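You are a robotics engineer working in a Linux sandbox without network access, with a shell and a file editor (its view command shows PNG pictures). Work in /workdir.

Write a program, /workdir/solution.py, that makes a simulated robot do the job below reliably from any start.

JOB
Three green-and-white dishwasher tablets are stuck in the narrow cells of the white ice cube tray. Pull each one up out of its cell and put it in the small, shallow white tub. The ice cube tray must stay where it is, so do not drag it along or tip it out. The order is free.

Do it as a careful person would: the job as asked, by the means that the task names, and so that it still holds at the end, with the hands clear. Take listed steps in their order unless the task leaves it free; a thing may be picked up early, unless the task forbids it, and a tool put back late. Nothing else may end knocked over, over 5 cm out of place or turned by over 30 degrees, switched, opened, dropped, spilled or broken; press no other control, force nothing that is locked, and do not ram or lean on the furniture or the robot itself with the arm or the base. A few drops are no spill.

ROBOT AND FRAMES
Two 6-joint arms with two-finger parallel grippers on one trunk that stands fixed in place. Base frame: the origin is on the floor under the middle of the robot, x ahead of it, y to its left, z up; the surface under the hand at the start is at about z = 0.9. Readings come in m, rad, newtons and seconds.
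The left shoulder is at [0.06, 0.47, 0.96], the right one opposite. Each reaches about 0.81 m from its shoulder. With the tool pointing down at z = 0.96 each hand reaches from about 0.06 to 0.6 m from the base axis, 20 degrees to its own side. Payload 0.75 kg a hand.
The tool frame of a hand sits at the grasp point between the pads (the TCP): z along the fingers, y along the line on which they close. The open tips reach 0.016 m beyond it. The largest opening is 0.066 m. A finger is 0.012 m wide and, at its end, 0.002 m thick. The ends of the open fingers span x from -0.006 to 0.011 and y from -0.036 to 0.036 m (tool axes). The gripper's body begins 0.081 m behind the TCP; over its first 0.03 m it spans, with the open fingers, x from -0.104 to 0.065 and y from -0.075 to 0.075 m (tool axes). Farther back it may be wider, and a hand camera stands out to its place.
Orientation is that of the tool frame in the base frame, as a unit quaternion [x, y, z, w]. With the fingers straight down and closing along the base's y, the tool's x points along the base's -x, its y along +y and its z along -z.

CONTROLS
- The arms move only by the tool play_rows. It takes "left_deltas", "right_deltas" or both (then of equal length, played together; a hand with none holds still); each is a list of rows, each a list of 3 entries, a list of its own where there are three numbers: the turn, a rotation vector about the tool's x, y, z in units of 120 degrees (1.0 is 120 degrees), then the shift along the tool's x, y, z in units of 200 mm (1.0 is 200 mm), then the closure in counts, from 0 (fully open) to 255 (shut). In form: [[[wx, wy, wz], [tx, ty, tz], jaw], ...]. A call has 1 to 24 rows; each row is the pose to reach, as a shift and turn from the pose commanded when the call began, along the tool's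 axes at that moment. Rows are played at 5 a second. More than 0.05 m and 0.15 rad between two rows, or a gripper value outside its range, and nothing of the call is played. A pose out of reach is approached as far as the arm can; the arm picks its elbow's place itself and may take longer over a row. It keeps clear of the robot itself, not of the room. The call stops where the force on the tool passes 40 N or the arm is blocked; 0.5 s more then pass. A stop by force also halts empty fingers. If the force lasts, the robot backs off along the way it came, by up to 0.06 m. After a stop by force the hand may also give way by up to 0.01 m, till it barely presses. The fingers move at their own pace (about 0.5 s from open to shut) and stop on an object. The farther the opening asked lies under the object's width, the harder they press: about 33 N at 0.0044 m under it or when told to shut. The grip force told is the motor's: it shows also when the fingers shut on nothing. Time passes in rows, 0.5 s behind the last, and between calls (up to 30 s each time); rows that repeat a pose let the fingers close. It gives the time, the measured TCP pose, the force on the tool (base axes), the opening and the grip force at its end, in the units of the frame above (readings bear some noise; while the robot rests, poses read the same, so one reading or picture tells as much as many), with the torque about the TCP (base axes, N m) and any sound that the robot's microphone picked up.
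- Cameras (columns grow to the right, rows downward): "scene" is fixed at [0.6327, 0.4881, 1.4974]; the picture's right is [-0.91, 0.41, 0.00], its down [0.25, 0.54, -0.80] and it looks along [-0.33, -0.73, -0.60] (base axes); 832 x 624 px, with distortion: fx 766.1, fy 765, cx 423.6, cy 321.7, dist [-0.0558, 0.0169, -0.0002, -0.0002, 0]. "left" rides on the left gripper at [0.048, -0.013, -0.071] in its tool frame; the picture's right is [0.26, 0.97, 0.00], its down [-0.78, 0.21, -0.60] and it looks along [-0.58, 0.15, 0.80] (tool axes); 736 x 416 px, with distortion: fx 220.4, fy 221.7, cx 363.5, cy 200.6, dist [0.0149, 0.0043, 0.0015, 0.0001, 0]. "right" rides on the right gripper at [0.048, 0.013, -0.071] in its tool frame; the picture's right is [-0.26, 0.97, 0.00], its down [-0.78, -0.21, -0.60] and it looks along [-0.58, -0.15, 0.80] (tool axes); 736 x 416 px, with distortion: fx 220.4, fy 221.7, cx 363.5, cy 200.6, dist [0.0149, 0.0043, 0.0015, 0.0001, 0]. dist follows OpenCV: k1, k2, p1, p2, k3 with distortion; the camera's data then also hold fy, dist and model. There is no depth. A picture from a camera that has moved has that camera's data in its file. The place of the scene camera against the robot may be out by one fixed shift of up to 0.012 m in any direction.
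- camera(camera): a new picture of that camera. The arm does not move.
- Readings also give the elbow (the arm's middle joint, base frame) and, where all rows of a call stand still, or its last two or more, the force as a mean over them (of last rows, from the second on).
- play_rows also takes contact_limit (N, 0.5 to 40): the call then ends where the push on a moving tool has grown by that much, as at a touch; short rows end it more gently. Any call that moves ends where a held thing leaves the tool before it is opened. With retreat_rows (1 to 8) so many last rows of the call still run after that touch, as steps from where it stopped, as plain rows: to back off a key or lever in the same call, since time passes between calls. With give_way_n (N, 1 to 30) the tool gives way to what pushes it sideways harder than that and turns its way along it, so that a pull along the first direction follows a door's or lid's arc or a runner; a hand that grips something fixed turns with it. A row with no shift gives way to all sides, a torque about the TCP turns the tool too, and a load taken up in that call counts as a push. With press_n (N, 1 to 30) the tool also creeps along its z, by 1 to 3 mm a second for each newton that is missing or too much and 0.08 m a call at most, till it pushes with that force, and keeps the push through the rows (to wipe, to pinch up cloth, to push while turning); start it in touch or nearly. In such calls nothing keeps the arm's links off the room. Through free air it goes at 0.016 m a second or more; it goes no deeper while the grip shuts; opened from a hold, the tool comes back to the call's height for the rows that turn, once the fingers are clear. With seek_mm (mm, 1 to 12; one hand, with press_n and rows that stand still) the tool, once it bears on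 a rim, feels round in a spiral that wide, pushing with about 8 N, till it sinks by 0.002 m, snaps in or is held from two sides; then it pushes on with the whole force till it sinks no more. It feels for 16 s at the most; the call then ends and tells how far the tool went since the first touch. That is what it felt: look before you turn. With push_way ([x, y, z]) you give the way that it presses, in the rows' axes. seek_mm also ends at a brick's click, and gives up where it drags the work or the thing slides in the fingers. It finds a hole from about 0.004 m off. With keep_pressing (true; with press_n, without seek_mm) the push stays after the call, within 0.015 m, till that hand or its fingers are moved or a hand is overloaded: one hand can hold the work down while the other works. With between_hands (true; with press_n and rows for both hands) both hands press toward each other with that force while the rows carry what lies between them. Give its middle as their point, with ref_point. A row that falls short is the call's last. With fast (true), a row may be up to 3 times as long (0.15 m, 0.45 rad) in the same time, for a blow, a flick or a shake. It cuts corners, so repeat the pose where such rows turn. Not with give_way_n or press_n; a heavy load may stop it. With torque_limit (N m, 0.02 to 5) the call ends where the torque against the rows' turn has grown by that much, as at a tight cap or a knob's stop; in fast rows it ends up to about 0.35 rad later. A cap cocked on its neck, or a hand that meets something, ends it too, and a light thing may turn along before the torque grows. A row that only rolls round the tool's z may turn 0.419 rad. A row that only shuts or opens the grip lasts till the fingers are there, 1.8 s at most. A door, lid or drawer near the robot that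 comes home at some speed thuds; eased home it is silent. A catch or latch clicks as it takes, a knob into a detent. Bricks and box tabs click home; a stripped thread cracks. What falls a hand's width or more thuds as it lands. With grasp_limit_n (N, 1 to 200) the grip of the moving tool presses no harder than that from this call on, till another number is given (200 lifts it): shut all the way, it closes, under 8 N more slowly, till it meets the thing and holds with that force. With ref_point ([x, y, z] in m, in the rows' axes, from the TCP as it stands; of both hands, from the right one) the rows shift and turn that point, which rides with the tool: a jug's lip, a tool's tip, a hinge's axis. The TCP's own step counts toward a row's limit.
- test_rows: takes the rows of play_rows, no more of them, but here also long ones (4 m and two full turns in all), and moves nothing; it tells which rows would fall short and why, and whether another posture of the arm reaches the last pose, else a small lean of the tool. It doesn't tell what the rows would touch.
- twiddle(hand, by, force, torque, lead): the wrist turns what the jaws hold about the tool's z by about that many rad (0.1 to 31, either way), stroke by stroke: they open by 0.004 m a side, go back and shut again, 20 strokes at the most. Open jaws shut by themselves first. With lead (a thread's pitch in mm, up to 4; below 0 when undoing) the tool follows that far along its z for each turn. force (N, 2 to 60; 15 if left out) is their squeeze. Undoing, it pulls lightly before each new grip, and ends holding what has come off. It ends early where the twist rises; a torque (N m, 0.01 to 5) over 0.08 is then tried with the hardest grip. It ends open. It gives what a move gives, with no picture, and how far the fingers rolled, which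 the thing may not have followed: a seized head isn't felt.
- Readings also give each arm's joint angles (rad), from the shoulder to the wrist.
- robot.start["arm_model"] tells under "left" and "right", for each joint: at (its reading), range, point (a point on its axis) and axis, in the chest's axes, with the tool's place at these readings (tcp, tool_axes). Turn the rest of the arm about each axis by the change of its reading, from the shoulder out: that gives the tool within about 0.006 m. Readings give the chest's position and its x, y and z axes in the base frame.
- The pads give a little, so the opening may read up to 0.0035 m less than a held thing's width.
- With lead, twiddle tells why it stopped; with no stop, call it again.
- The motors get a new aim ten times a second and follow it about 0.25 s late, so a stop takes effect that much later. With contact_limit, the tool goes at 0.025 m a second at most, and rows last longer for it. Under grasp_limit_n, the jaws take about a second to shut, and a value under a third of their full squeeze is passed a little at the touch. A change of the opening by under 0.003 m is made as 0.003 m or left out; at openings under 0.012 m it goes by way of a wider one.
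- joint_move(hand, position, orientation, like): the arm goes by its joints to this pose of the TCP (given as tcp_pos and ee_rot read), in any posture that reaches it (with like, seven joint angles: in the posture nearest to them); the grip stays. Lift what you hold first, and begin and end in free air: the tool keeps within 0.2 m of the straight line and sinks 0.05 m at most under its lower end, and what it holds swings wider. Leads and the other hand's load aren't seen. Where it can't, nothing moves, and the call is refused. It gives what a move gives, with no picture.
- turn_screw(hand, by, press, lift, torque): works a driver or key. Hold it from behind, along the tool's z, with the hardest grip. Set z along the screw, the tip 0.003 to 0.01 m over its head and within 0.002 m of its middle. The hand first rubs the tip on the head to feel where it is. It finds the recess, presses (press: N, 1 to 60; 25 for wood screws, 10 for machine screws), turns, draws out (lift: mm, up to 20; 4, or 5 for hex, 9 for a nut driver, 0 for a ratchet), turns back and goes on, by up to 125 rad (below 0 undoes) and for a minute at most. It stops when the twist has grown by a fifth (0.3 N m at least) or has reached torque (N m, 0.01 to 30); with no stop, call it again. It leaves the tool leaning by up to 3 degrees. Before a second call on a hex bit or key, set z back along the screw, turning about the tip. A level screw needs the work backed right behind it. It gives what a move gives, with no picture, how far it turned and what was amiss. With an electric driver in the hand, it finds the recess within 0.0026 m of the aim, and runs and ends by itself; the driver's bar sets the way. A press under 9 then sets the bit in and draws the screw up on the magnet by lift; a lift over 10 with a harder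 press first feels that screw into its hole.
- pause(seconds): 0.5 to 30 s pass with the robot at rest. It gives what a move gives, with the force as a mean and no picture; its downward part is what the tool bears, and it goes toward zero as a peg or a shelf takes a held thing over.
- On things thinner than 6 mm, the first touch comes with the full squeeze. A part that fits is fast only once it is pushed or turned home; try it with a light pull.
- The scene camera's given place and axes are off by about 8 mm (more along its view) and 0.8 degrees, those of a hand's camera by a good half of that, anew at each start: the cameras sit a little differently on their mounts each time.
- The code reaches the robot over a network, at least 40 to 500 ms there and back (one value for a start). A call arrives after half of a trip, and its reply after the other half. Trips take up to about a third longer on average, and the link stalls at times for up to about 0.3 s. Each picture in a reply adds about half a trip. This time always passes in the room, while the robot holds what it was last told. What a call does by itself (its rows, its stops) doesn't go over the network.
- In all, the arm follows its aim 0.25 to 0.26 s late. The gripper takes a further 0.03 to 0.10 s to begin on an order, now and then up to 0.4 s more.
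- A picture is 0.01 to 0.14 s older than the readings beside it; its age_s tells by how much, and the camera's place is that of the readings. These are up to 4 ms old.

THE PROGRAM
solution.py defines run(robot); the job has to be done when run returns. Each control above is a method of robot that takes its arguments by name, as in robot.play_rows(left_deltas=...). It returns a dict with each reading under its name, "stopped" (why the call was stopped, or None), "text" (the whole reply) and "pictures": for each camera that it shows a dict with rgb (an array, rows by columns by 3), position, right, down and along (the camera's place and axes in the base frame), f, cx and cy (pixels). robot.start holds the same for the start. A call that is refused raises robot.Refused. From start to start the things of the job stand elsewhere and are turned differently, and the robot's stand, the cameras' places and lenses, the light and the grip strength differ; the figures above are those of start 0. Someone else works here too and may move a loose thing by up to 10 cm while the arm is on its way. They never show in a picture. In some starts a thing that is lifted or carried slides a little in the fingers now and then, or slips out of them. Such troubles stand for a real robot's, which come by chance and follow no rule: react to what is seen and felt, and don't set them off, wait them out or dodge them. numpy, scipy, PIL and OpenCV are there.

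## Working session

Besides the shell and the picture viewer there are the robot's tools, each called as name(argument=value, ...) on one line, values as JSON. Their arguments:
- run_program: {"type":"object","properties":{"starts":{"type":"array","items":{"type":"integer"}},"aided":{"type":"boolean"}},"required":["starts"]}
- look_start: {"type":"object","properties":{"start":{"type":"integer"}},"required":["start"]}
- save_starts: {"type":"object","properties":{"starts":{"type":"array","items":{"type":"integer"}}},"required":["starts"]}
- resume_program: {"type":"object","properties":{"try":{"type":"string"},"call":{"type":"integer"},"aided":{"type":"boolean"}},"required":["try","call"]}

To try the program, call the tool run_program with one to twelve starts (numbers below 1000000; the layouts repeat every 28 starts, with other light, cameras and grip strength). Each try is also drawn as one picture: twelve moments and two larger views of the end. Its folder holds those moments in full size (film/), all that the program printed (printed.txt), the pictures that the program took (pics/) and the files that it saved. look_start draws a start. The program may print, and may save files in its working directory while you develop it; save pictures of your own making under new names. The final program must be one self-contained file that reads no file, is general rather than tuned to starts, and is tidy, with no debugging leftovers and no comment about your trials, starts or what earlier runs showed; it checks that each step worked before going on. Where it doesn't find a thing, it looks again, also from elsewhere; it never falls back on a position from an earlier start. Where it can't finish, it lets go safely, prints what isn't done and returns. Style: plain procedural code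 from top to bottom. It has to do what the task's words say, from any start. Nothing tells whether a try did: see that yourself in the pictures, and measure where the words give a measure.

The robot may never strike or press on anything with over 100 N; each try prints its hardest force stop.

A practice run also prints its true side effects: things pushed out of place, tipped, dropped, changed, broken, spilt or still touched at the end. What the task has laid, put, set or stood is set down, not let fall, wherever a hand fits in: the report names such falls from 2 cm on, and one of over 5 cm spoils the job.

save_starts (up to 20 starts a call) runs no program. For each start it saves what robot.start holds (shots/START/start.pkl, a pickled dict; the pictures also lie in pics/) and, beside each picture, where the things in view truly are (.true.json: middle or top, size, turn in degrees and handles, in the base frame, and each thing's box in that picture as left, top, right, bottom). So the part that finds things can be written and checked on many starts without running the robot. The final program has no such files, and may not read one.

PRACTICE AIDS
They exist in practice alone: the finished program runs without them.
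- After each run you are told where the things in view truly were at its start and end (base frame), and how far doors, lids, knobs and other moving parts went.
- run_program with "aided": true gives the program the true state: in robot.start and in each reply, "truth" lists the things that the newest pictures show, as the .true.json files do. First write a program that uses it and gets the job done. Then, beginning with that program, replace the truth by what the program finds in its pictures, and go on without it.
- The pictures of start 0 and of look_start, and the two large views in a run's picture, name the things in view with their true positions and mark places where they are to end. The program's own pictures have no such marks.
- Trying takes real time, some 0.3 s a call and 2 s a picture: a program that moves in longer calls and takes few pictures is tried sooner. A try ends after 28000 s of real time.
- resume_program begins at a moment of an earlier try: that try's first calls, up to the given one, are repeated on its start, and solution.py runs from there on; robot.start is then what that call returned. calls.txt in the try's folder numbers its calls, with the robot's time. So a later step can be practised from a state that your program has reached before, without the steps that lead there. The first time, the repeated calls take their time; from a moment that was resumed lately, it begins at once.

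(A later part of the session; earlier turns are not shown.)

run_program(starts=[1047,1048,1049,1050,1051,1052,1053,1054])

```text
start 1047: the program ran to its end; ended at 255 s after 232 calls; force stops 0; side effects: none; picture: runs/028_start1047/film.png
truly, at the start (base frame, m): dishwasher tablet middle [0.377, -0.092, 0.922], turned 63.0 degrees; tablet tub middle [0.565, -0.015, 0.917], turned 180.0 degrees; dishwasher tablet middle [0.348, -0.028, 0.922], turned 64.0 degrees; dishwasher tablet middle [0.319, 0.036, 0.922], turned 67.0 degrees; ice cube tray middle [0.33, -0.031, 0.916], turned 114.0 degrees; egg cup middle [0.37, 0.25, 0.931], turned -90.0 degrees; hob power key middle [0.304, -0.42, 0.906], slid to -0.0 (shut 0.0, open 0.002); hob minus key middle [0.304, -0.46, 0.906], slid to -0.0 (shut 0.0, open 0.002); hob plus key middle [0.304, -0.5, 0.906], slid to -0.0 (shut 0.0, open 0.002); kettle lid middle [0.628, 0.284, 1.078], turned -104.0 degrees; kettle switch middle [0.64, 0.166, 0.938], turned to -0.0 degrees (shut 0.0, open 14.0); kettle middle [0.63, 0.294, 1.039], turned -104.0 degrees; saucepan lid middle [0.685, -0.335, 1.021], turned -115.0 degrees; hob one zone key middle [0.304, -0.56, 0.906], slid to -0.0 (shut 0.0, open 0.002); cream dishwasher programme dial middle [0.257, 0.305, 0.739], turned to 90.0 degrees (shut 0.0, open 135.0); saucepan middle [0.65, -0.41, 0.955], turned -115.0 degrees
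truly, at the end (base frame, m): dishwasher tablet middle [0.568, -0.014, 0.922], turned 142.0 degrees; tablet tub middle [0.565, -0.015, 0.917], turned 180.0 degrees; dishwasher tablet middle [0.58, -0.038, 0.917], turned -140.0 degrees; dishwasher tablet middle [0.551, 0.009, 0.922], turned 127.0 degrees; ice cube tray middle [0.328, -0.027, 0.916], turned 114.0 degrees; egg cup middle [0.37, 0.25, 0.931], turned -90.0 degrees; hob power key middle [0.304, -0.42, 0.906], slid to -0.0 (shut 0.0, open 0.002); hob minus key middle [0.304, -0.46, 0.906], slid to -0.0 (shut 0.0, open 0.002); cream dishwasher programme dial middle [0.257, 0.305, 0.739], turned to 90.0 degrees (shut 0.0, open 135.0); hob plus key middle [0.304, -0.5, 0.906], slid to -0.0 (shut 0.0, open 0.002)
truly, parts that move: hob power key slides from 0 (shut) to 2 (open) mm: -0 at the start, -0 to -0 on the way, -0 at the end; hob minus key slides from 0 (shut) to 2 (open) mm: -0 at the start, -0 to -0 on the way, -0 at the end; hob plus key slides from 0 (shut) to 2 (open) mm: -0 at the start, -0 to -0 on the way, -0 at the end; kettle switch turns from 0 (shut) to 14 (open) degrees: -0 at the start, -0 to -0 on the way, -0 at the end; hob one zone key slides from 0 (shut) to 2 (open) mm: -0 at the start, -0 to -0 on the way, -0 at the end; cream dishwasher programme dial turns from 0 (shut) to 135 (open) degrees: 90 at the start, 90 to 90 on the way, 90 at the end; top narrow drawer slides from 0 (shut) to 400 (open) mm: 0 at the start, 0 to 0 on the way, 0 at the end; second narrow drawer slides from 0 (shut) to 400 (open) mm: 0 at the start, 0 to 0 on the way, 0 at the end
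All three tablets are in the tub.

start 1048: the program ran to its end; ended at 257 s after 245 calls; force stops 0; side effects: none; picture: runs/028_start1048/film.png
truly, at the start (base frame, m): dishwasher tablet middle [0.423, -0.069, 0.922], turned 110.0 degrees; tablet tub middle [0.589, 0.018, 0.917], turned -94.0 degrees; dishwasher tablet middle [0.363, -0.032, 0.922], turned 110.0 degrees; dishwasher tablet middle [0.302, 0.004, 0.922], turned 122.0 degrees; ice cube tray middle [0.349, -0.045, 0.916], turned 149.0 degrees; egg cup middle [0.37, 0.25, 0.931], turned -90.0 degrees; hob power key middle [0.304, -0.42, 0.906], slid to -0.0 (shut 0.0, open 0.002); hob minus key middle [0.304, -0.46, 0.906], slid to -0.0 (shut 0.0, open 0.002); hob plus key middle [0.304, -0.5, 0.906], slid to -0.0 (shut 0.0, open 0.002); kettle lid middle [0.628, 0.284, 1.078], turned -104.0 degrees; kettle middle [0.631, 0.294, 1.039], turned -104.0 degrees; kettle switch middle [0.64, 0.166, 0.938], turned to -0.0 degrees (shut 0.0, open 14.0); saucepan lid middle [0.685, -0.335, 1.021], turned -115.0 degrees; cream dishwasher programme dial middle [0.257, 0.305, 0.739], turned to 90.0 degrees (shut 0.0, open 135.0); top narrow drawer middle [0.487, -0.034, 0.739], slid to 0.0 (shut 0.0, open 0.4); saucepan middle [0.65, -0.41, 0.955], turned -115.0 degrees
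truly, at the end (base frame, m): dishwasher tablet middle [0.563, 0.009, 0.917], turned -136.0 degrees; tablet tub middle [0.589, 0.018, 0.917], turned -94.0 degrees; dishwasher tablet middle [0.568, -0.019, 0.917], turned -137.0 degrees; dishwasher tablet middle [0.587, 0.057, 0.917], turned 141.0 degrees; ice cube tray middle [0.345, -0.043, 0.916], turned 149.0 degrees; egg cup middle [0.37, 0.25, 0.931], turned -90.0 degrees; hob power key middle [0.304, -0.42, 0.906], slid to -0.0 (shut 0.0, open 0.002); hob minus key middle [0.304, -0.46, 0.906], slid to -0.0 (shut 0.0, open 0.002); hob plus key middle [0.304, -0.5, 0.906], slid to -0.0 (shut 0.0, open 0.002); cream dishwasher programme dial middle [0.257, 0.305, 0.739], turned to 90.0 degrees (shut 0.0, open 135.0); hob one zone key middle [0.304, -0.56, 0.906], slid to -0.0 (shut 0.0, open 0.002)
truly, parts that move: hob power key slides from 0 (shut) to 2 (open) mm: -0 at the start, -0 to -0 on the way, -0 at the end; hob minus key slides from 0 (shut) to 2 (open) mm: -0 at the start, -0 to -0 on the way, -0 at the end; hob plus key slides from 0 (shut) to 2 (open) mm: -0 at the start, -0 to -0 on the way, -0 at the end; kettle switch turns from 0 (shut) to 14 (open) degrees: -0 at the start, -0 to -0 on the way, -0 at the end; cream dishwasher programme dial turns from 0 (shut) to 135 (open) degrees: 90 at the start, 90 to 90 on the way, 90 at the end; top narrow drawer slides from 0 (shut) to 400 (open) mm: 0 at the start, 0 to 0 on the way, 0 at the end; hob one zone key slides from 0 (shut) to 2 (open) mm: -0 at the start, -0 to -0 on the way, -0 at the end; second narrow drawer slides from 0 (shut) to 400 (open) mm: 0 at the start, 0 to 0 on the way, 0 at the end
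All three tablets are in the tub.

start 1049: the program ran to its end; ended at 226 s after 229 calls; force stops 0; side effects: none; picture: runs/028_start1049/film.png
truly, at the start (base frame, m): dishwasher tablet middle [0.384, -0.005, 0.922], turned -115.0 degrees; tablet tub middle [0.556, 0.013, 0.917], turned -178.0 degrees; dishwasher tablet middle [0.341, -0.061, 0.922], turned -115.0 degrees; dishwasher tablet middle [0.298, -0.116, 0.922], turned -120.0 degrees; ice cube tray middle [0.352, -0.076, 0.916], turned -128.0 degrees; egg cup middle [0.37, 0.25, 0.931], turned -90.0 degrees; hob power key middle [0.304, -0.42, 0.906], slid to -0.0 (shut 0.0, open 0.002); hob minus key middle [0.304, -0.46, 0.906], slid to -0.0 (shut 0.0, open 0.002); hob plus key middle [0.304, -0.5, 0.906], slid to -0.0 (shut 0.0, open 0.002); kettle lid middle [0.628, 0.284, 1.078], turned -104.0 degrees; kettle switch middle [0.64, 0.166, 0.938], turned to -0.0 degrees (shut 0.0, open 14.0); kettle middle [0.631, 0.294, 1.039], turned -104.0 degrees; saucepan lid middle [0.685, -0.335, 1.021], turned -115.0 degrees; cream dishwasher programme dial middle [0.257, 0.305, 0.739], turned to 90.0 degrees (shut 0.0, open 135.0); hob one zone key middle [0.304, -0.56, 0.906], slid to -0.0 (shut 0.0, open 0.002); top narrow drawer middle [0.487, -0.034, 0.739], slid to 0.0 (shut 0.0, open 0.4)
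truly, at the end (base frame, m): dishwasher tablet middle [0.53, -0.011, 0.911], turned -134.0 degrees; tablet tub middle [0.556, 0.013, 0.917], turned -178.0 degrees; dishwasher tablet middle [0.517, 0.01, 0.917], turned -134.0 degrees; dishwasher tablet middle [0.569, -0.007, 0.917], turned -139.0 degrees; ice cube tray middle [0.352, -0.077, 0.916], turned -128.0 degrees; egg cup middle [0.37, 0.25, 0.931], turned -90.0 degrees; hob power key middle [0.304, -0.42, 0.906], slid to -0.0 (shut 0.0, open 0.002); hob minus key middle [0.304, -0.46, 0.906], slid to -0.0 (shut 0.0, open 0.002); hob plus key middle [0.304, -0.5, 0.906], slid to -0.0 (shut 0.0, open 0.002); cream dishwasher programme dial middle [0.257, 0.305, 0.739], turned to 90.0 degrees (shut 0.0, open 135.0); hob one zone key middle [0.304, -0.56, 0.906], slid to -0.0 (shut 0.0, open 0.002)
truly, parts that move: hob power key slides from 0 (shut) to 2 (open) mm: -0 at the start, -0 to -0 on the way, -0 at the end; hob minus key slides from 0 (shut) to 2 (open) mm: -0 at the start, -0 to -0 on the way, -0 at the end; hob plus key slides from 0 (shut) to 2 (open) mm: -0 at the start, -0 to -0 on the way, -0 at the end; kettle switch turns from 0 (shut) to 14 (open) degrees: -0 at the start, -0 to -0 on the way, -0 at the end; cream dishwasher programme dial turns from 0 (shut) to 135 (open) degrees: 90 at the start, 90 to 90 on the way, 90 at the end; hob one zone key slides from 0 (shut) to 2 (open) mm: -0 at the start, -0 to -0 on the way, -0 at the end; top narrow drawer slides from 0 (shut) to 400 (open) mm: 0 at the start, 0 to 0 on the way, 0 at the end; second narrow drawer slides from 0 (shut) to 400 (open) mm: 0 at the start, 0 to 0 on the way, 0 at the end
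All three tablets are in the tub.

start 1050: the program ran to its end; ended at 225 s after 231 calls; force stops 1, the hardest at 40 N; side effects: none; picture: runs/028_start1050/film.png
truly, at the start (base frame, m): dishwasher tablet middle [0.276, -0.156, 0.922], turned -13.0 degrees; tablet tub middle [0.59, -0.039, 0.917], turned 69.0 degrees; dishwasher tablet middle [0.344, -0.15, 0.922], turned -5.0 degrees; dishwasher tablet middle [0.414, -0.141, 0.922], turned -5.0 degrees; ice cube tray middle [0.347, -0.131, 0.916], turned 7.0 degrees; egg cup middle [0.37, 0.2, 0.931], turned -90.0 degrees; hob power key middle [0.304, -0.47, 0.906], slid to -0.0 (shut 0.0, open 0.002); hob minus key middle [0.304, -0.51, 0.906], slid to -0.0 (shut 0.0, open 0.002); hob plus key middle [0.304, -0.55, 0.906], slid to -0.0 (shut 0.0, open 0.002); hob one zone key middle [0.304, -0.61, 0.906], slid to -0.0 (shut 0.0, open 0.002); kettle lid middle [0.628, 0.234, 1.078], turned -104.0 degrees; kettle switch middle [0.64, 0.116, 0.938], turned to -0.0 degrees (shut 0.0, open 14.0); saucepan lid middle [0.685, -0.385, 1.021], turned -115.0 degrees; kettle middle [0.63, 0.244, 1.039], turned -104.0 degrees; hob two zone key middle [0.304, -0.65, 0.906], slid to -0.0 (shut 0.0, open 0.002); saucepan middle [0.65, -0.46, 0.955], turned -115.0 degrees
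truly, at the end (base frame, m): dishwasher tablet middle [0.574, -0.048, 0.922], turned -62.0 degrees; tablet tub middle [0.59, -0.039, 0.917], turned 69.0 degrees; dishwasher tablet middle [0.572, -0.03, 0.917], turned -142.0 degrees; dishwasher tablet middle [0.601, -0.054, 0.922], turned -63.0 degrees; ice cube tray middle [0.343, -0.135, 0.916], turned 7.0 degrees; egg cup middle [0.37, 0.2, 0.931], turned -90.0 degrees; hob power key middle [0.304, -0.47, 0.906], slid to -0.0 (shut 0.0, open 0.002); cream dishwasher programme dial middle [0.257, 0.255, 0.739], turned to 90.0 degrees (shut 0.0, open 135.0); hob minus key middle [0.304, -0.51, 0.906], slid to -0.0 (shut 0.0, open 0.002); hob plus key middle [0.304, -0.55, 0.906], slid to -0.0 (shut 0.0, open 0.002)
truly, parts that move: hob power key slides from 0 (shut) to 2 (open) mm: -0 at the start, -0 to -0 on the way, -0 at the end; hob minus key slides from 0 (shut) to 2 (open) mm: -0 at the start, -0 to -0 on the way, -0 at the end; hob plus key slides from 0 (shut) to 2 (open) mm: -0 at the start, -0 to -0 on the way, -0 at the end; hob one zone key slides from 0 (shut) to 2 (open) mm: -0 at the start, -0 to -0 on the way, -0 at the end; kettle switch turns from 0 (shut) to 14 (open) degrees: -0 at the start, -0 to -0 on the way, -0 at the end; hob two zone key slides from 0 (shut) to 2 (open) mm: -0 at the start, -0 to -0 on the way, -0 at the end; cream dishwasher programme dial turns from 0 (shut) to 135 (open) degrees: 90 at the start, 90 to 90 on the way, 90 at the end; top narrow drawer slides from 0 (shut) to 400 (open) mm: 0 at the start, 0 to 0 on the way, 0 at the end
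All three tablets are in the tub.

start 1051: the program ran to its end; ended at 235 s after 252 calls; force stops 1, the hardest at 40 N; side effects: none; picture: runs/028_start1051/film.png
truly, at the start (base frame, m): dishwasher tablet middle [0.384, -0.062, 0.922], turned 59.0 degrees; tablet tub middle [0.539, -0.079, 0.917], turned 86.0 degrees; dishwasher tablet middle [0.39, 0.008, 0.922], turned 58.0 degrees; dishwasher tablet middle [0.397, 0.078, 0.922], turned 56.0 degrees; ice cube tray middle [0.373, 0.015, 0.916], turned 85.0 degrees; egg cup middle [0.37, 0.2, 0.931], turned -90.0 degrees; kettle lid middle [0.628, 0.234, 1.078], turned -104.0 degrees; kettle middle [0.63, 0.244, 1.039], turned -104.0 degrees; hob power key middle [0.304, -0.47, 0.906], slid to -0.0 (shut 0.0, open 0.002); cream dishwasher programme dial middle [0.257, 0.255, 0.739], turned to 90.0 degrees (shut 0.0, open 135.0); kettle switch middle [0.64, 0.116, 0.938], turned to -0.0 degrees (shut 0.0, open 14.0); hob minus key middle [0.304, -0.51, 0.906], slid to -0.0 (shut 0.0, open 0.002); kettle base middle [0.628, 0.234, 0.911], turned -104.0 degrees; cream dishwasher start button middle [0.263, 0.361, 0.741], slid to -0.0 (shut 0.0, open 0.002)
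truly, at the end (base frame, m): dishwasher tablet middle [0.556, -0.103, 0.922], turned 134.0 degrees; tablet tub middle [0.539, -0.079, 0.917], turned 86.0 degrees; dishwasher tablet middle [0.521, -0.089, 0.922], turned 42.0 degrees; dishwasher tablet middle [0.521, -0.045, 0.917], turned 128.0 degrees; ice cube tray middle [0.373, 0.015, 0.916], turned 85.0 degrees; egg cup middle [0.37, 0.2, 0.931], turned -90.0 degrees; hob power key middle [0.304, -0.47, 0.906], slid to -0.0 (shut 0.0, open 0.002); hob minus key middle [0.304, -0.51, 0.906], slid to -0.0 (shut 0.0, open 0.002); cream dishwasher programme dial middle [0.257, 0.255, 0.739], turned to 90.0 degrees (shut 0.0, open 135.0); hob plus key middle [0.304, -0.55, 0.906], slid to -0.0 (shut 0.0, open 0.002)
truly, parts that move: hob power key slides from 0 (shut) to 2 (open) mm: -0 at the start, -0 to -0 on the way, -0 at the end; cream dishwasher programme dial turns from 0 (shut) to 135 (open) degrees: 90 at the start, 90 to 90 on the way, 90 at the end; kettle switch turns from 0 (shut) to 14 (open) degrees: -0 at the start, -0 to -0 on the way, -0 at the end; hob minus key slides from 0 (shut) to 2 (open) mm: -0 at the start, -0 to -0 on the way, -0 at the end; cream dishwasher start button slides from 0 (shut) to 2 (open) mm: -0 at the start, -0 to -0 on the way, -0 at the end; hob plus key slides from 0 (shut) to 2 (open) mm: -0 at the start, -0 to -0 on the way, -0 at the end; top narrow drawer slides from 0 (shut) to 400 (open) mm: 0 at the start, 0 to 0 on the way, 0 at the end; second narrow drawer slides from 0 (shut) to 400 (open) mm: 0 at the start, 0 to 0 on the way, 0 at the end
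All three tablets are in the tub.

start 1052: the program ran to its end; ended at 252 s after 227 calls; force stops 0; side effects: none; picture: runs/028_start1052/film.png
truly, at the start (base frame, m): dishwasher tablet middle [0.353, -0.141, 0.922], turned 47.0 degrees; tablet tub middle [0.548, 0.039, 0.917], turned 149.0 degrees; dishwasher tablet middle [0.373, -0.074, 0.922], turned 47.0 degrees; dishwasher tablet middle [0.395, -0.006, 0.922], turned 44.0 degrees; ice cube tray middle [0.358, -0.063, 0.916], turned 73.0 degrees; egg cup middle [0.37, 0.25, 0.931], turned -90.0 degrees; hob power key middle [0.304, -0.42, 0.906], slid to -0.0 (shut 0.0, open 0.002); hob minus key middle [0.304, -0.46, 0.906], slid to -0.0 (shut 0.0, open 0.002); hob plus key middle [0.304, -0.5, 0.906], slid to -0.0 (shut 0.0, open 0.002); kettle lid middle [0.628, 0.284, 1.078], turned -104.0 degrees; kettle switch middle [0.64, 0.166, 0.938], turned to -0.0 degrees (shut 0.0, open 14.0); kettle middle [0.63, 0.294, 1.039], turned -104.0 degrees; saucepan lid middle [0.685, -0.335, 1.021], turned -115.0 degrees; hob one zone key middle [0.304, -0.56, 0.906], slid to -0.0 (shut 0.0, open 0.002); cream dishwasher programme dial middle [0.257, 0.305, 0.739], turned to 90.0 degrees (shut 0.0, open 135.0); saucepan middle [0.65, -0.41, 0.955], turned -115.0 degrees
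truly, at the end (base frame, m): dishwasher tablet middle [0.556, 0.004, 0.917], turned -130.0 degrees; tablet tub middle [0.548, 0.039, 0.917], turned 149.0 degrees; dishwasher tablet middle [0.505, 0.036, 0.917], turned -132.0 degrees; dishwasher tablet middle [0.529, 0.022, 0.911], turned -130.0 degrees; ice cube tray middle [0.356, -0.065, 0.916], turned 73.0 degrees; egg cup middle [0.37, 0.25, 0.931], turned -90.0 degrees; hob power key middle [0.304, -0.42, 0.906], slid to -0.0 (shut 0.0, open 0.002); hob minus key middle [0.304, -0.46, 0.906], slid to -0.0 (shut 0.0, open 0.002); hob plus key middle [0.304, -0.5, 0.906], slid to -0.0 (shut 0.0, open 0.002); cream dishwasher programme dial middle [0.257, 0.305, 0.739], turned to 90.0 degrees (shut 0.0, open 135.0); hob one zone key middle [0.304, -0.56, 0.906], slid to -0.0 (shut 0.0, open 0.002)
truly, parts that move: hob power key slides from 0 (shut) to 2 (open) mm: -0 at the start, -0 to -0 on the way, -0 at the end; hob minus key slides from 0 (shut) to 2 (open) mm: -0 at the start, -0 to -0 on the way, -0 at the end; hob plus key slides from 0 (shut) to 2 (open) mm: -0 at the start, -0 to -0 on the way, -0 at the end; kettle switch turns from 0 (shut) to 14 (open) degrees: -0 at the start, -0 to -0 on the way, -0 at the end; hob one zone key slides from 0 (shut) to 2 (open) mm: -0 at the start, -0 to -0 on the way, -0 at the end; cream dishwasher programme dial turns from 0 (shut) to 135 (open) degrees: 90 at the start, 90 to 90 on the way, 90 at the end; top narrow drawer slides from 0 (shut) to 400 (open) mm: 0 at the start, 0 to 0 on the way, 0 at the end; second narrow drawer slides from 0 (shut) to 400 (open) mm: 0 at the start, 0 to 0 on the way, 0 at the end
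All three tablets are in the tub.

start 1053: the program ran to its end; ended at 271 s after 231 calls; force stops 0; side effects: none; picture: runs/028_start1053/film.png
truly, at the start (base frame, m): dishwasher tablet middle [0.402, -0.136, 0.922], turned 54.0 degrees; tablet tub middle [0.583, 0.047, 0.917], turned 106.0 degrees; dishwasher tablet middle [0.415, -0.067, 0.922], turned 53.0 degrees; dishwasher tablet middle [0.428, 0.003, 0.922], turned 51.0 degrees; ice cube tray middle [0.398, -0.058, 0.916], turned 80.0 degrees; egg cup middle [0.37, 0.3, 0.931], turned -90.0 degrees; hob power key middle [0.304, -0.37, 0.906], slid to -0.0 (shut 0.0, open 0.002); hob minus key middle [0.304, -0.41, 0.906], slid to -0.0 (shut 0.0, open 0.002); hob plus key middle [0.304, -0.45, 0.906], slid to -0.0 (shut 0.0, open 0.002); hob one zone key middle [0.304, -0.51, 0.906], slid to -0.0 (shut 0.0, open 0.002); saucepan lid middle [0.685, -0.285, 1.021], turned -115.0 degrees; kettle lid middle [0.628, 0.334, 1.078], turned -104.0 degrees; kettle switch middle [0.64, 0.216, 0.938], turned to -0.0 degrees (shut 0.0, open 14.0); saucepan middle [0.65, -0.36, 0.955], turned -115.0 degrees; hob two zone key middle [0.304, -0.55, 0.906], slid to -0.0 (shut 0.0, open 0.002); kettle middle [0.631, 0.344, 1.039], turned -104.0 degrees
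truly, at the end (base frame, m): dishwasher tablet middle [0.56, 0.035, 0.917], turned -134.0 degrees; tablet tub middle [0.583, 0.047, 0.917], turned 106.0 degrees; dishwasher tablet middle [0.569, 0.006, 0.917], turned -131.0 degrees; dishwasher tablet middle [0.589, 0.076, 0.922], turned 66.0 degrees; ice cube tray middle [0.398, -0.058, 0.916], turned 80.0 degrees; hob power key middle [0.304, -0.37, 0.906], slid to -0.0 (shut 0.0, open 0.002); egg cup middle [0.37, 0.3, 0.931], turned -90.0 degrees; hob minus key middle [0.304, -0.41, 0.906], slid to -0.0 (shut 0.0, open 0.002); hob plus key middle [0.304, -0.45, 0.906], slid to -0.0 (shut 0.0, open 0.002); hob one zone key middle [0.304, -0.51, 0.906], slid to -0.0 (shut 0.0, open 0.002); hob two zone key middle [0.304, -0.55, 0.906], slid to -0.0 (shut 0.0, open 0.002); cream dishwasher programme dial middle [0.257, 0.355, 0.739], turned to 90.0 degrees (shut 0.0, open 135.0)
truly, parts that move: hob power key slides from 0 (shut) to 2 (open) mm: -0 at the start, -0 to -0 on the way, -0 at the end; hob minus key slides from 0 (shut) to 2 (open) mm: -0 at the start, -0 to -0 on the way, -0 at the end; hob plus key slides from 0 (shut) to 2 (open) mm: -0 at the start, -0 to -0 on the way, -0 at the end; hob one zone key slides from 0 (shut) to 2 (open) mm: -0 at the start, -0 to -0 on the way, -0 at the end; kettle switch turns from 0 (shut) to 14 (open) degrees: -0 at the start, -0 to -0 on the way, -0 at the end; hob two zone key slides from 0 (shut) to 2 (open) mm: -0 at the start, -0 to -0 on the way, -0 at the end; cream dishwasher programme dial turns from 0 (shut) to 135 (open) degrees: 90 at the start, 90 to 90 on the way, 90 at the end; top narrow drawer slides from 0 (shut) to 400 (open) mm: 0 at the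 start, 0 to 0 on the way, 0 at the end
All three tablets are in the tub.

start 1054: the program ran to its end; ended at 292 s after 242 calls; force stops 0; side effects: none; picture: runs/028_start1054/film.png
truly, at the start (base frame, m): dishwasher tablet middle [0.361, -0.074, 0.922], turned 67.0 degrees; tablet tub middle [0.537, 0.011, 0.917], turned -93.0 degrees; dishwasher tablet middle [0.357, -0.004, 0.922], turned 67.0 degrees; dishwasher tablet middle [0.353, 0.066, 0.922], turned 64.0 degrees; ice cube tray middle [0.339, 0.0, 0.916], turned 94.0 degrees; egg cup middle [0.37, 0.2, 0.931], turned -90.0 degrees; kettle lid middle [0.628, 0.234, 1.078], turned -104.0 degrees; kettle middle [0.63, 0.244, 1.039], turned -104.0 degrees; cream dishwasher programme dial middle [0.257, 0.255, 0.739], turned to 90.0 degrees (shut 0.0, open 135.0); kettle switch middle [0.64, 0.116, 0.938], turned to -0.0 degrees (shut 0.0, open 14.0); hob power key middle [0.304, -0.47, 0.906], slid to -0.0 (shut 0.0, open 0.002); kettle base middle [0.628, 0.234, 0.911], turned -104.0 degrees; top narrow drawer middle [0.487, -0.083, 0.739], slid to 0.0 (shut 0.0, open 0.4)
truly, at the end (base frame, m): dishwasher tablet middle [0.514, 0.022, 0.917], turned -134.0 degrees; tablet tub middle [0.537, 0.011, 0.917], turned -93.0 degrees; dishwasher tablet middle [0.554, -0.011, 0.922], turned 129.0 degrees; dishwasher tablet middle [0.558, 0.026, 0.922], turned 65.0 degrees; ice cube tray middle [0.338, 0.003, 0.916], turned 93.0 degrees; egg cup middle [0.37, 0.2, 0.931], turned -90.0 degrees; hob power key middle [0.304, -0.47, 0.906], slid to -0.0 (shut 0.0, open 0.002); cream dishwasher programme dial middle [0.257, 0.255, 0.739], turned to 90.0 degrees (shut 0.0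, open 135.0); hob minus key middle [0.304, -0.51, 0.906], slid to -0.0 (shut 0.0, open 0.002); hob plus key middle [0.304, -0.55, 0.906], slid to -0.0 (shut 0.0, open 0.002)
truly, parts that move: cream dishwasher programme dial turns from 0 (shut) to 135 (open) degrees: 90 at the start, 90 to 90 on the way, 90 at the end; kettle switch turns from 0 (shut) to 14 (open) degrees: -0 at the start, -0 to -0 on the way, -0 at the end; hob power key slides from 0 (shut) to 2 (open) mm: -0 at the start, -0 to -0 on the way, -0 at the end; top narrow drawer slides from 0 (shut) to 400 (open) mm: 0 at the start, 0 to 0 on the way, 0 at the end; hob minus key slides from 0 (shut) to 2 (open) mm: -0 at the start, -0 to -0 on the way, -0 at the end; hob plus key slides from 0 (shut) to 2 (open) mm: -0 at the start, -0 to -0 on the way, -0 at the end; second narrow drawer slides from 0 (shut) to 400 (open) mm: 0 at the start, 0 to 0 on the way, 0 at the end
All three tablets are in the tub.
```

run_program(starts=[1055,1056,1057,1058,1059,1060,1061,1062])

```text
start 1055: the program ran to its end; ended at 274 s after 254 calls; force stops 0; side effects: none; picture: runs/029_start1055/film.png
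truly, at the start (base frame, m): dishwasher tablet middle [0.278, 0.096, 0.922], turned -25.0 degrees; tablet tub middle [0.581, -0.024, 0.917], turned 119.0 degrees; dishwasher tablet middle [0.282, 0.027, 0.922], turned -25.0 degrees; dishwasher tablet middle [0.29, -0.046, 0.922], turned -27.0 degrees; ice cube tray middle [0.301, 0.023, 0.916], turned -86.0 degrees; egg cup middle [0.37, 0.25, 0.931], turned -90.0 degrees; hob power key middle [0.304, -0.42, 0.906], slid to -0.0 (shut 0.0, open 0.002); kettle lid middle [0.628, 0.284, 1.078], turned -104.0 degrees; kettle middle [0.63, 0.294, 1.039], turned -104.0 degrees; kettle switch middle [0.64, 0.166, 0.938], turned to -0.0 degrees (shut 0.0, open 14.0); cream dishwasher programme dial middle [0.257, 0.305, 0.739], turned to 90.0 degrees (shut 0.0, open 135.0); hob minus key middle [0.304, -0.46, 0.906], slid to -0.0 (shut 0.0, open 0.002)
truly, at the end (base frame, m): dishwasher tablet middle [0.579, 0.006, 0.917], turned 140.0 degrees; tablet tub middle [0.581, -0.024, 0.917], turned 119.0 degrees; dishwasher tablet middle [0.547, -0.005, 0.917], turned -140.0 degrees; dishwasher tablet middle [0.596, -0.044, 0.922], turned -50.0 degrees; ice cube tray middle [0.301, 0.023, 0.916], turned -86.0 degrees; egg cup middle [0.37, 0.25, 0.931], turned -90.0 degrees; hob power key middle [0.304, -0.42, 0.906], slid to -0.0 (shut 0.0, open 0.002); hob minus key middle [0.304, -0.46, 0.906], slid to -0.0 (shut 0.0, open 0.002); hob plus key middle [0.304, -0.5, 0.906], slid to -0.0 (shut 0.0, open 0.002); cream dishwasher programme dial middle [0.257, 0.305, 0.739], turned to 90.0 degrees (shut 0.0, open 135.0); hob one zone key middle [0.304, -0.56, 0.906], slid to -0.0 (shut 0.0, open 0.002)
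truly, parts that move: hob power key slides from 0 (shut) to 2 (open) mm: -0 at the start, -0 to -0 on the way, -0 at the end; kettle switch turns from 0 (shut) to 14 (open) degrees: -0 at the start, -0 to -0 on the way, -0 at the end; cream dishwasher programme dial turns from 0 (shut) to 135 (open) degrees: 90 at the start, 90 to 90 on the way, 90 at the end; hob minus key slides from 0 (shut) to 2 (open) mm: -0 at the start, -0 to -0 on the way, -0 at the end; hob plus key slides from 0 (shut) to 2 (open) mm: -0 at the start, -0 to -0 on the way, -0 at the end; hob one zone key slides from 0 (shut) to 2 (open) mm: -0 at the start, -0 to -0 on the way, -0 at the end; top narrow drawer slides from 0 (shut) to 400 (open) mm: 0 at the start, 0 to 0 on the way, 0 at the end; second narrow drawer slides from 0 (shut) to 400 (open) mm: 0 at the start, 0 to 0 on the way, 0 at the end
All three tablets are in the tub.

start 1056: the program ran to its end; ended at 227 s after 245 calls; force stops 0; side effects: none; picture: runs/029_start1056/film.png
truly, at the start (base frame, m): dishwasher tablet middle [0.423, -0.103, 0.922], turned 80.0 degrees; tablet tub middle [0.572, -0.024, 0.917], turned 172.0 degrees; dishwasher tablet middle [0.404, -0.035, 0.922], turned 80.0 degrees; dishwasher tablet middle [0.385, 0.033, 0.922], turned 77.0 degrees; ice cube tray middle [0.385, -0.035, 0.916], turned 106.0 degrees; egg cup middle [0.37, 0.3, 0.931], turned -90.0 degrees; hob power key middle [0.304, -0.37, 0.906], slid to -0.0 (shut 0.0, open 0.002); hob minus key middle [0.304, -0.41, 0.906], slid to -0.0 (shut 0.0, open 0.002); hob plus key middle [0.304, -0.45, 0.906], slid to -0.0 (shut 0.0, open 0.002); kettle switch middle [0.64, 0.216, 0.938], turned to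 -0.0 degrees (shut 0.0, open 14.0); kettle lid middle [0.628, 0.334, 1.078], turned -104.0 degrees; kettle middle [0.63, 0.344, 1.039], turned -104.0 degrees; top narrow drawer middle [0.487, 0.017, 0.739], slid to 0.0 (shut 0.0, open 0.4)
truly, at the end (base frame, m): dishwasher tablet middle [0.577, -0.047, 0.917], turned -142.0 degrees; tablet tub middle [0.572, -0.024, 0.917], turned 172.0 degrees; dishwasher tablet middle [0.559, -0.003, 0.922], turned 137.0 degrees; dishwasher tablet middle [0.56, -0.032, 0.922], turned 135.0 degrees; ice cube tray middle [0.383, -0.031, 0.916], turned 106.0 degrees; egg cup middle [0.37, 0.3, 0.931], turned -90.0 degrees; hob power key middle [0.304, -0.37, 0.906], slid to -0.0 (shut 0.0, open 0.002); hob minus key middle [0.304, -0.41, 0.906], slid to -0.0 (shut 0.0, open 0.002); cream dishwasher programme dial middle [0.257, 0.355, 0.739], turned to 90.0 degrees (shut 0.0, open 135.0)
truly, parts that move: hob power key slides from 0 (shut) to 2 (open) mm: -0 at the start, -0 to -0 on the way, -0 at the end; hob minus key slides from 0 (shut) to 2 (open) mm: -0 at the start, -0 to -0 on the way, -0 at the end; hob plus key slides from 0 (shut) to 2 (open) mm: -0 at the start, -0 to -0 on the way, -0 at the end; kettle switch turns from 0 (shut) to 14 (open) degrees: -0 at the start, -0 to -0 on the way, -0 at the end; top narrow drawer slides from 0 (shut) to 400 (open) mm: 0 at the start, 0 to 0 on the way, 0 at the end; hob one zone key slides from 0 (shut) to 2 (open) mm: -0 at the start, -0 to -0 on the way, -0 at the end; hob two zone key slides from 0 (shut) to 2 (open) mm: -0 at the start, -0 to -0 on the way, -0 at the end; cream dishwasher programme dial turns from 0 (shut) to 135 (open) degrees: 90 at the start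, 90 to 90 on the way, 90 at the end
All three tablets are in the tub.

start 1057: the program ran to its end; ended at 288 s after 230 calls; force stops 0; side effects: none; picture: runs/029_start1057/film.png
truly, at the start (base frame, m): dishwasher tablet middle [0.389, -0.004, 0.922], turned -115.0 degrees; tablet tub middle [0.552, 0.028, 0.917], turned 3.0 degrees; dishwasher tablet middle [0.39, -0.074, 0.922], turned -115.0 degrees; dishwasher tablet middle [0.391, -0.145, 0.922], turned -118.0 degrees; ice cube tray middle [0.408, -0.079, 0.916], turned -89.0 degrees; egg cup middle [0.37, 0.25, 0.931], turned -90.0 degrees; hob power key middle [0.304, -0.42, 0.906], slid to -0.0 (shut 0.0, open 0.002); hob minus key middle [0.304, -0.46, 0.906], slid to -0.0 (shut 0.0, open 0.002); hob plus key middle [0.304, -0.5, 0.906], slid to -0.0 (shut 0.0, open 0.002); kettle switch middle [0.64, 0.166, 0.938], turned to -0.0 degrees (shut 0.0, open 14.0); kettle lid middle [0.628, 0.284, 1.078], turned -104.0 degrees; kettle middle [0.63, 0.294, 1.039], turned -104.0 degrees; saucepan lid middle [0.685, -0.335, 1.021], turned -115.0 degrees; top narrow drawer middle [0.487, -0.034, 0.739], slid to 0.0 (shut 0.0, open 0.4); hob one zone key middle [0.304, -0.56, 0.906], slid to -0.0 (shut 0.0, open 0.002)
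truly, at the end (base frame, m): dishwasher tablet middle [0.542, 0.015, 0.922], turned -64.0 degrees; tablet tub middle [0.552, 0.028, 0.917], turned 3.0 degrees; dishwasher tablet middle [0.515, 0.021, 0.917], turned -131.0 degrees; dishwasher tablet middle [0.557, 0.002, 0.917], turned -133.0 degrees; ice cube tray middle [0.407, -0.08, 0.916], turned -89.0 degrees; egg cup middle [0.37, 0.25, 0.931], turned -90.0 degrees; hob power key middle [0.304, -0.42, 0.906], slid to -0.0 (shut 0.0, open 0.002); hob minus key middle [0.304, -0.46, 0.906], slid to -0.0 (shut 0.0, open 0.002); hob plus key middle [0.304, -0.5, 0.906], slid to -0.0 (shut 0.0, open 0.002); cream dishwasher programme dial middle [0.257, 0.305, 0.739], turned to 90.0 degrees (shut 0.0, open 135.0); hob one zone key middle [0.304, -0.56, 0.906], slid to -0.0 (shut 0.0, open 0.002)
truly, parts that move: hob power key slides from 0 (shut) to 2 (open) mm: -0 at the start, -0 to -0 on the way, -0 at the end; hob minus key slides from 0 (shut) to 2 (open) mm: -0 at the start, -0 to -0 on the way, -0 at the end; hob plus key slides from 0 (shut) to 2 (open) mm: -0 at the start, -0 to -0 on the way, -0 at the end; kettle switch turns from 0 (shut) to 14 (open) degrees: -0 at the start, -0 to -0 on the way, -0 at the end; top narrow drawer slides from 0 (shut) to 400 (open) mm: 0 at the start, 0 to 0 on the way, 0 at the end; hob one zone key slides from 0 (shut) to 2 (open) mm: -0 at the start, -0 to -0 on the way, -0 at the end; cream dishwasher programme dial turns from 0 (shut) to 135 (open) degrees: 90 at the start, 90 to 90 on the way, 90 at the end; second narrow drawer slides from 0 (shut) to 400 (open) mm: 0 at the start, 0 to 0 on the way, 0 at the end
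All three tablets are in the tub.

start 1058: the program ran to its end; ended at 234 s after 214 calls; force stops 0; side effects: none; picture: runs/029_start1058/film.png
truly, at the start (base frame, m): dishwasher tablet middle [0.364, -0.122, 0.922], turned 45.0 degrees; tablet tub middle [0.549, -0.022, 0.917], turned 13.0 degrees; dishwasher tablet middle [0.387, -0.056, 0.922], turned 45.0 degrees; dishwasher tablet middle [0.411, 0.011, 0.922], turned 42.0 degrees; ice cube tray middle [0.372, -0.045, 0.916], turned 71.0 degrees; egg cup middle [0.37, 0.2, 0.931], turned -90.0 degrees; kettle lid middle [0.628, 0.234, 1.078], turned -104.0 degrees; kettle middle [0.631, 0.244, 1.039], turned -104.0 degrees; hob power key middle [0.304, -0.47, 0.906], slid to -0.0 (shut 0.0, open 0.002); kettle switch middle [0.64, 0.116, 0.938], turned to -0.0 degrees (shut 0.0, open 14.0); cream dishwasher programme dial middle [0.257, 0.255, 0.739], turned to 90.0 degrees (shut 0.0, open 135.0); hob minus key middle [0.304, -0.51, 0.906], slid to -0.0 (shut 0.0, open 0.002); kettle base middle [0.628, 0.234, 0.911], turned -104.0 degrees; top narrow drawer middle [0.487, -0.084, 0.739], slid to 0.0 (shut 0.0, open 0.4)
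truly, at the end (base frame, m): dishwasher tablet middle [0.53, -0.001, 0.922], turned 134.0 degrees; tablet tub middle [0.549, -0.022, 0.917], turned 13.0 degrees; dishwasher tablet middle [0.573, -0.023, 0.922], turned 133.0 degrees; dishwasher tablet middle [0.534, -0.048, 0.922], turned 47.0 degrees; ice cube tray middle [0.371, -0.046, 0.916], turned 71.0 degrees; egg cup middle [0.37, 0.2, 0.931], turned -90.0 degrees; hob power key middle [0.304, -0.47, 0.906], slid to -0.0 (shut 0.0, open 0.002); hob minus key middle [0.304, -0.51, 0.906], slid to -0.0 (shut 0.0, open 0.002); cream dishwasher programme dial middle [0.257, 0.255, 0.739], turned to 90.0 degrees (shut 0.0, open 135.0); hob plus key middle [0.304, -0.55, 0.906], slid to -0.0 (shut 0.0, open 0.002)
truly, parts that move: hob power key slides from 0 (shut) to 2 (open) mm: -0 at the start, -0 to -0 on the way, -0 at the end; kettle switch turns from 0 (shut) to 14 (open) degrees: -0 at the start, -0 to -0 on the way, -0 at the end; cream dishwasher programme dial turns from 0 (shut) to 135 (open) degrees: 90 at the start, 90 to 90 on the way, 90 at the end; hob minus key slides from 0 (shut) to 2 (open) mm: -0 at the start, -0 to -0 on the way, -0 at the end; top narrow drawer slides from 0 (shut) to 400 (open) mm: 0 at the start, 0 to 0 on the way, 0 at the end; hob plus key slides from 0 (shut) to 2 (open) mm: -0 at the start, -0 to -0 on the way, -0 at the end; second narrow drawer slides from 0 (shut) to 400 (open) mm: 0 at the start, 0 to 0 on the way, 0 at the end
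All three tablets are in the tub.

start 1059: the program ran to its end; ended at 250 s after 249 calls; force stops 0; side effects: none; picture: runs/029_start1059/film.png
truly, at the start (base frame, m): dishwasher tablet middle [0.445, 0.029, 0.922], turned 163.0 degrees; tablet tub middle [0.603, 0.023, 0.917], turned -84.0 degrees; dishwasher tablet middle [0.375, 0.025, 0.922], turned 168.0 degrees; dishwasher tablet middle [0.305, 0.022, 0.922], turned 163.0 degrees; ice cube tray middle [0.371, 0.007, 0.916], turned -178.0 degrees; egg cup middle [0.37, 0.25, 0.931], turned -90.0 degrees; kettle lid middle [0.628, 0.284, 1.078], turned -104.0 degrees; hob power key middle [0.304, -0.42, 0.906], slid to -0.0 (shut 0.0, open 0.002); kettle middle [0.631, 0.294, 1.039], turned -104.0 degrees; cream dishwasher programme dial middle [0.257, 0.305, 0.739], turned to 90.0 degrees (shut 0.0, open 135.0); kettle switch middle [0.64, 0.166, 0.938], turned to -0.0 degrees (shut 0.0, open 14.0); top narrow drawer middle [0.487, -0.034, 0.739], slid to 0.0 (shut 0.0, open 0.4); hob minus key middle [0.304, -0.46, 0.906], slid to -0.0 (shut 0.0, open 0.002); kettle base middle [0.628, 0.284, 0.911], turned -104.0 degrees
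truly, at the end (base frame, m): dishwasher tablet middle [0.6, 0.024, 0.922], turned -135.0 degrees; tablet tub middle [0.603, 0.023, 0.917], turned -84.0 degrees; dishwasher tablet middle [0.609, 0.002, 0.922], turned 130.0 degrees; dishwasher tablet middle [0.597, 0.061, 0.917], turned 137.0 degrees; ice cube tray middle [0.372, 0.006, 0.916], turned -178.0 degrees; egg cup middle [0.37, 0.25, 0.931], turned -90.0 degrees; hob power key middle [0.304, -0.42, 0.906], slid to -0.0 (shut 0.0, open 0.002); hob minus key middle [0.304, -0.46, 0.906], slid to -0.0 (shut 0.0, open 0.002); cream dishwasher programme dial middle [0.257, 0.305, 0.739], turned to 90.0 degrees (shut 0.0, open 135.0); hob plus key middle [0.304, -0.5, 0.906], slid to -0.0 (shut 0.0, open 0.002)
truly, parts that move: hob power key slides from 0 (shut) to 2 (open) mm: -0 at the start, -0 to -0 on the way, -0 at the end; cream dishwasher programme dial turns from 0 (shut) to 135 (open) degrees: 90 at the start, 90 to 90 on the way, 90 at the end; kettle switch turns from 0 (shut) to 14 (open) degrees: -0 at the start, -0 to -0 on the way, -0 at the end; top narrow drawer slides from 0 (shut) to 400 (open) mm: 0 at the start, 0 to 0 on the way, 0 at the end; hob minus key slides from 0 (shut) to 2 (open) mm: -0 at the start, -0 to -0 on the way, -0 at the end; hob plus key slides from 0 (shut) to 2 (open) mm: -0 at the start, -0 to -0 on the way, -0 at the end; hob one zone key slides from 0 (shut) to 2 (open) mm: -0 at the start, -0 to -0 on the way, -0 at the end; second narrow drawer slides from 0 (shut) to 400 (open) mm: 0 at the start, 0 to 0 on the way, 0 at the end
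All three tablets are in the tub.

start 1060: the program ran to its end; ended at 240 s after 244 calls; force stops 0; side effects: none; picture: runs/029_start1060/film.png
truly, at the start (base frame, m): dishwasher tablet middle [0.357, -0.147, 0.922], turned 41.0 degrees; tablet tub middle [0.563, -0.048, 0.917], turned 156.0 degrees; dishwasher tablet middle [0.384, -0.082, 0.922], turned 41.0 degrees; dishwasher tablet middle [0.412, -0.017, 0.922], turned 38.0 degrees; ice cube tray middle [0.37, -0.07, 0.916], turned 68.0 degrees; egg cup middle [0.37, 0.25, 0.931], turned -90.0 degrees; hob power key middle [0.304, -0.42, 0.906], slid to -0.0 (shut 0.0, open 0.002); hob minus key middle [0.304, -0.46, 0.906], slid to -0.0 (shut 0.0, open 0.002); kettle lid middle [0.628, 0.284, 1.078], turned -104.0 degrees; kettle switch middle [0.64, 0.166, 0.938], turned to -0.0 degrees (shut 0.0, open 14.0); hob plus key middle [0.304, -0.5, 0.906], slid to -0.0 (shut 0.0, open 0.002); kettle middle [0.631, 0.294, 1.039], turned -104.0 degrees; top narrow drawer middle [0.487, -0.034, 0.739], slid to 0.0 (shut 0.0, open 0.4); cream dishwasher programme dial middle [0.257, 0.305, 0.739], turned to 90.0 degrees (shut 0.0, open 135.0)
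truly, at the end (base frame, m): dishwasher tablet middle [0.592, -0.061, 0.922], turned 134.0 degrees; tablet tub middle [0.563, -0.048, 0.917], turned 156.0 degrees; dishwasher tablet middle [0.546, -0.023, 0.922], turned 135.0 degrees; dishwasher tablet middle [0.539, -0.062, 0.911], turned -134.0 degrees; ice cube tray middle [0.371, -0.073, 0.916], turned 67.0 degrees; egg cup middle [0.37, 0.25, 0.931], turned -90.0 degrees; cream dishwasher programme dial middle [0.257, 0.305, 0.739], turned to 90.0 degrees (shut 0.0, open 135.0)
truly, parts that move: hob power key slides from 0 (shut) to 2 (open) mm: -0 at the start, -0 to -0 on the way, -0 at the end; hob minus key slides from 0 (shut) to 2 (open) mm: -0 at the start, -0 to -0 on the way, -0 at the end; kettle switch turns from 0 (shut) to 14 (open) degrees: -0 at the start, -0 to -0 on the way, -0 at the end; hob plus key slides from 0 (shut) to 2 (open) mm: -0 at the start, -0 to -0 on the way, -0 at the end; top narrow drawer slides from 0 (shut) to 400 (open) mm: 0 at the start, 0 to 0 on the way, 0 at the end; cream dishwasher programme dial turns from 0 (shut) to 135 (open) degrees: 90 at the start, 90 to 90 on the way, 90 at the end; hob one zone key slides from 0 (shut) to 2 (open) mm: -0 at the start, -0 to -0 on the way, -0 at the end; second narrow drawer slides from 0 (shut) to 400 (open) mm: 0 at the start, 0 to 0 on the way, 0 at the end
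All three tablets are in the tub.

start 1061: the program ran to its end; ended at 378 s after 295 calls; force stops 0; side effects: dishwasher tablet was let fall 3 cm into its place; picture: runs/029_start1061/film.png
truly, at the start (base frame, m): dishwasher tablet middle [0.404, 0.015, 0.922], turned -153.0 degrees; tablet tub middle [0.582, -0.023, 0.917], turned -1.0 degrees; dishwasher tablet middle [0.362, -0.041, 0.922], turned -153.0 degrees; dishwasher tablet middle [0.319, -0.098, 0.922], turned -156.0 degrees; ice cube tray middle [0.373, -0.056, 0.916], turned -127.0 degrees; egg cup middle [0.37, 0.25, 0.931], turned -90.0 degrees; hob power key middle [0.304, -0.42, 0.906], slid to -0.0 (shut 0.0, open 0.002); hob minus key middle [0.304, -0.46, 0.906], slid to -0.0 (shut 0.0, open 0.002); hob plus key middle [0.304, -0.5, 0.906], slid to -0.0 (shut 0.0, open 0.002); kettle lid middle [0.628, 0.284, 1.078], turned -104.0 degrees; kettle switch middle [0.64, 0.166, 0.938], turned to -0.0 degrees (shut 0.0, open 14.0); kettle middle [0.63, 0.294, 1.039], turned -104.0 degrees; saucepan lid middle [0.685, -0.335, 1.021], turned -115.0 degrees; hob one zone key middle [0.304, -0.56, 0.906], slid to -0.0 (shut 0.0, open 0.002); saucepan middle [0.65, -0.41, 0.955], turned -115.0 degrees; top narrow drawer middle [0.487, -0.034, 0.739], slid to 0.0 (shut 0.0, open 0.4)
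truly, at the end (base frame, m): dishwasher tablet middle [0.586, -0.02, 0.911], turned 59.0 degrees; tablet tub middle [0.58, -0.019, 0.917], turned -1.0 degrees; dishwasher tablet middle [0.546, -0.021, 0.917], turned -136.0 degrees; dishwasher tablet middle [0.597, -0.046, 0.917], turned -140.0 degrees; ice cube tray middle [0.372, -0.058, 0.916], turned -127.0 degrees; egg cup middle [0.37, 0.25, 0.931], turned -90.0 degrees; hob power key middle [0.304, -0.42, 0.906], slid to -0.0 (shut 0.0, open 0.002); hob minus key middle [0.304, -0.46, 0.906], slid to -0.0 (shut 0.0, open 0.002); hob plus key middle [0.304, -0.5, 0.906], slid to -0.0 (shut 0.0, open 0.002); cream dishwasher programme dial middle [0.257, 0.305, 0.739], turned to 90.0 degrees (shut 0.0, open 135.0); hob one zone key middle [0.304, -0.56, 0.906], slid to -0.0 (shut 0.0, open 0.002)
truly, parts that move: hob power key slides from 0 (shut) to 2 (open) mm: -0 at the start, -0 to -0 on the way, -0 at the end; hob minus key slides from 0 (shut) to 2 (open) mm: -0 at the start, -0 to -0 on the way, -0 at the end; hob plus key slides from 0 (shut) to 2 (open) mm: -0 at the start, -0 to -0 on the way, -0 at the end; kettle switch turns from 0 (shut) to 14 (open) degrees: -0 at the start, -0 to -0 on the way, -0 at the end; hob one zone key slides from 0 (shut) to 2 (open) mm: -0 at the start, -0 to -0 on the way, -0 at the end; top narrow drawer slides from 0 (shut) to 400 (open) mm: 0 at the start, 0 to 0 on the way, 0 at the end; cream dishwasher programme dial turns from 0 (shut) to 135 (open) degrees: 90 at the start, 90 to 90 on the way, 90 at the end; second narrow drawer slides from 0 (shut) to 400 (open) mm: 0 at the start, 0 to 0 on the way, 0 at the end
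All three tablets are in the tub.

start 1062: the program ran to its end; ended at 258 s after 264 calls; force stops 0; side effects: none; picture: runs/029_start1062/film.png
truly, at the start (base frame, m): dishwasher tablet middle [0.342, -0.066, 0.922], turned 58.0 degrees; tablet tub middle [0.552, 0.118, 0.917], turned 96.0 degrees; dishwasher tablet middle [0.35, 0.003, 0.922], turned 58.0 degrees; dishwasher tablet middle [0.358, 0.074, 0.922], turned 55.0 degrees; ice cube tray middle [0.333, 0.011, 0.916], turned 84.0 degrees; egg cup middle [0.37, 0.3, 0.931], turned -90.0 degrees; kettle lid middle [0.628, 0.334, 1.078], turned -104.0 degrees; kettle middle [0.631, 0.344, 1.039], turned -104.0 degrees; hob power key middle [0.304, -0.37, 0.906], slid to -0.0 (shut 0.0, open 0.002); kettle switch middle [0.64, 0.216, 0.938], turned to -0.0 degrees (shut 0.0, open 14.0); hob minus key middle [0.304, -0.41, 0.906], slid to -0.0 (shut 0.0, open 0.002); kettle base middle [0.628, 0.334, 0.911], turned -104.0 degrees; top narrow drawer middle [0.487, 0.016, 0.739], slid to 0.0 (shut 0.0, open 0.4); hob plus key middle [0.304, -0.45, 0.906], slid to -0.0 (shut 0.0, open 0.002)
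truly, at the end (base frame, m): dishwasher tablet middle [0.533, 0.133, 0.922], turned 59.0 degrees; tablet tub middle [0.552, 0.118, 0.917], turned 96.0 degrees; dishwasher tablet middle [0.544, 0.088, 0.922], turned 58.0 degrees; dishwasher tablet middle [0.57, 0.142, 0.922], turned 58.0 degrees; ice cube tray middle [0.333, 0.011, 0.916], turned 84.0 degrees; egg cup middle [0.37, 0.3, 0.931], turned -90.0 degrees; hob power key middle [0.304, -0.37, 0.906], slid to -0.0 (shut 0.0, open 0.002); hob minus key middle [0.304, -0.41, 0.906], slid to -0.0 (shut 0.0, open 0.002); hob plus key middle [0.304, -0.45, 0.906], slid to -0.0 (shut 0.0, open 0.002); hob one zone key middle [0.304, -0.51, 0.906], slid to -0.0 (shut 0.0, open 0.002); cream dishwasher programme dial middle [0.257, 0.355, 0.739], turned to 90.0 degrees (shut 0.0, open 135.0); hob two zone key middle [0.304, -0.55, 0.906], slid to -0.0 (shut 0.0, open 0.002)
truly, parts that move: hob power key slides from 0 (shut) to 2 (open) mm: -0 at the start, -0 to -0 on the way, -0 at the end; kettle switch turns from 0 (shut) to 14 (open) degrees: -0 at the start, -0 to -0 on the way, -0 at the end; hob minus key slides from 0 (shut) to 2 (open) mm: -0 at the start, -0 to -0 on the way, -0 at the end; top narrow drawer slides from 0 (shut) to 400 (open) mm: 0 at the start, 0 to 0 on the way, 0 at the end; hob plus key slides from 0 (shut) to 2 (open) mm: -0 at the start, -0 to -0 on the way, -0 at the end; hob one zone key slides from 0 (shut) to 2 (open) mm: -0 at the start, -0 to -0 on the way, -0 at the end; hob two zone key slides from 0 (shut) to 2 (open) mm: -0 at the start, -0 to -0 on the way, -0 at the end; cream dishwasher programme dial turns from 0 (shut) to 135 (open) degrees: 90 at the start, 90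 to 90 on the way, 90 at the end
All three tablets are in the tub.
```

```bash
cd /workdir; tail -5 t26.out | cut -c1-600; pgrep -f t26.py | wc -l
```

```text
485 differ outside []
old Counter({0: 434, -1: 44, -2: 7}) new Counter({0: 460, -1: 24, -2: 1}) []
0
```

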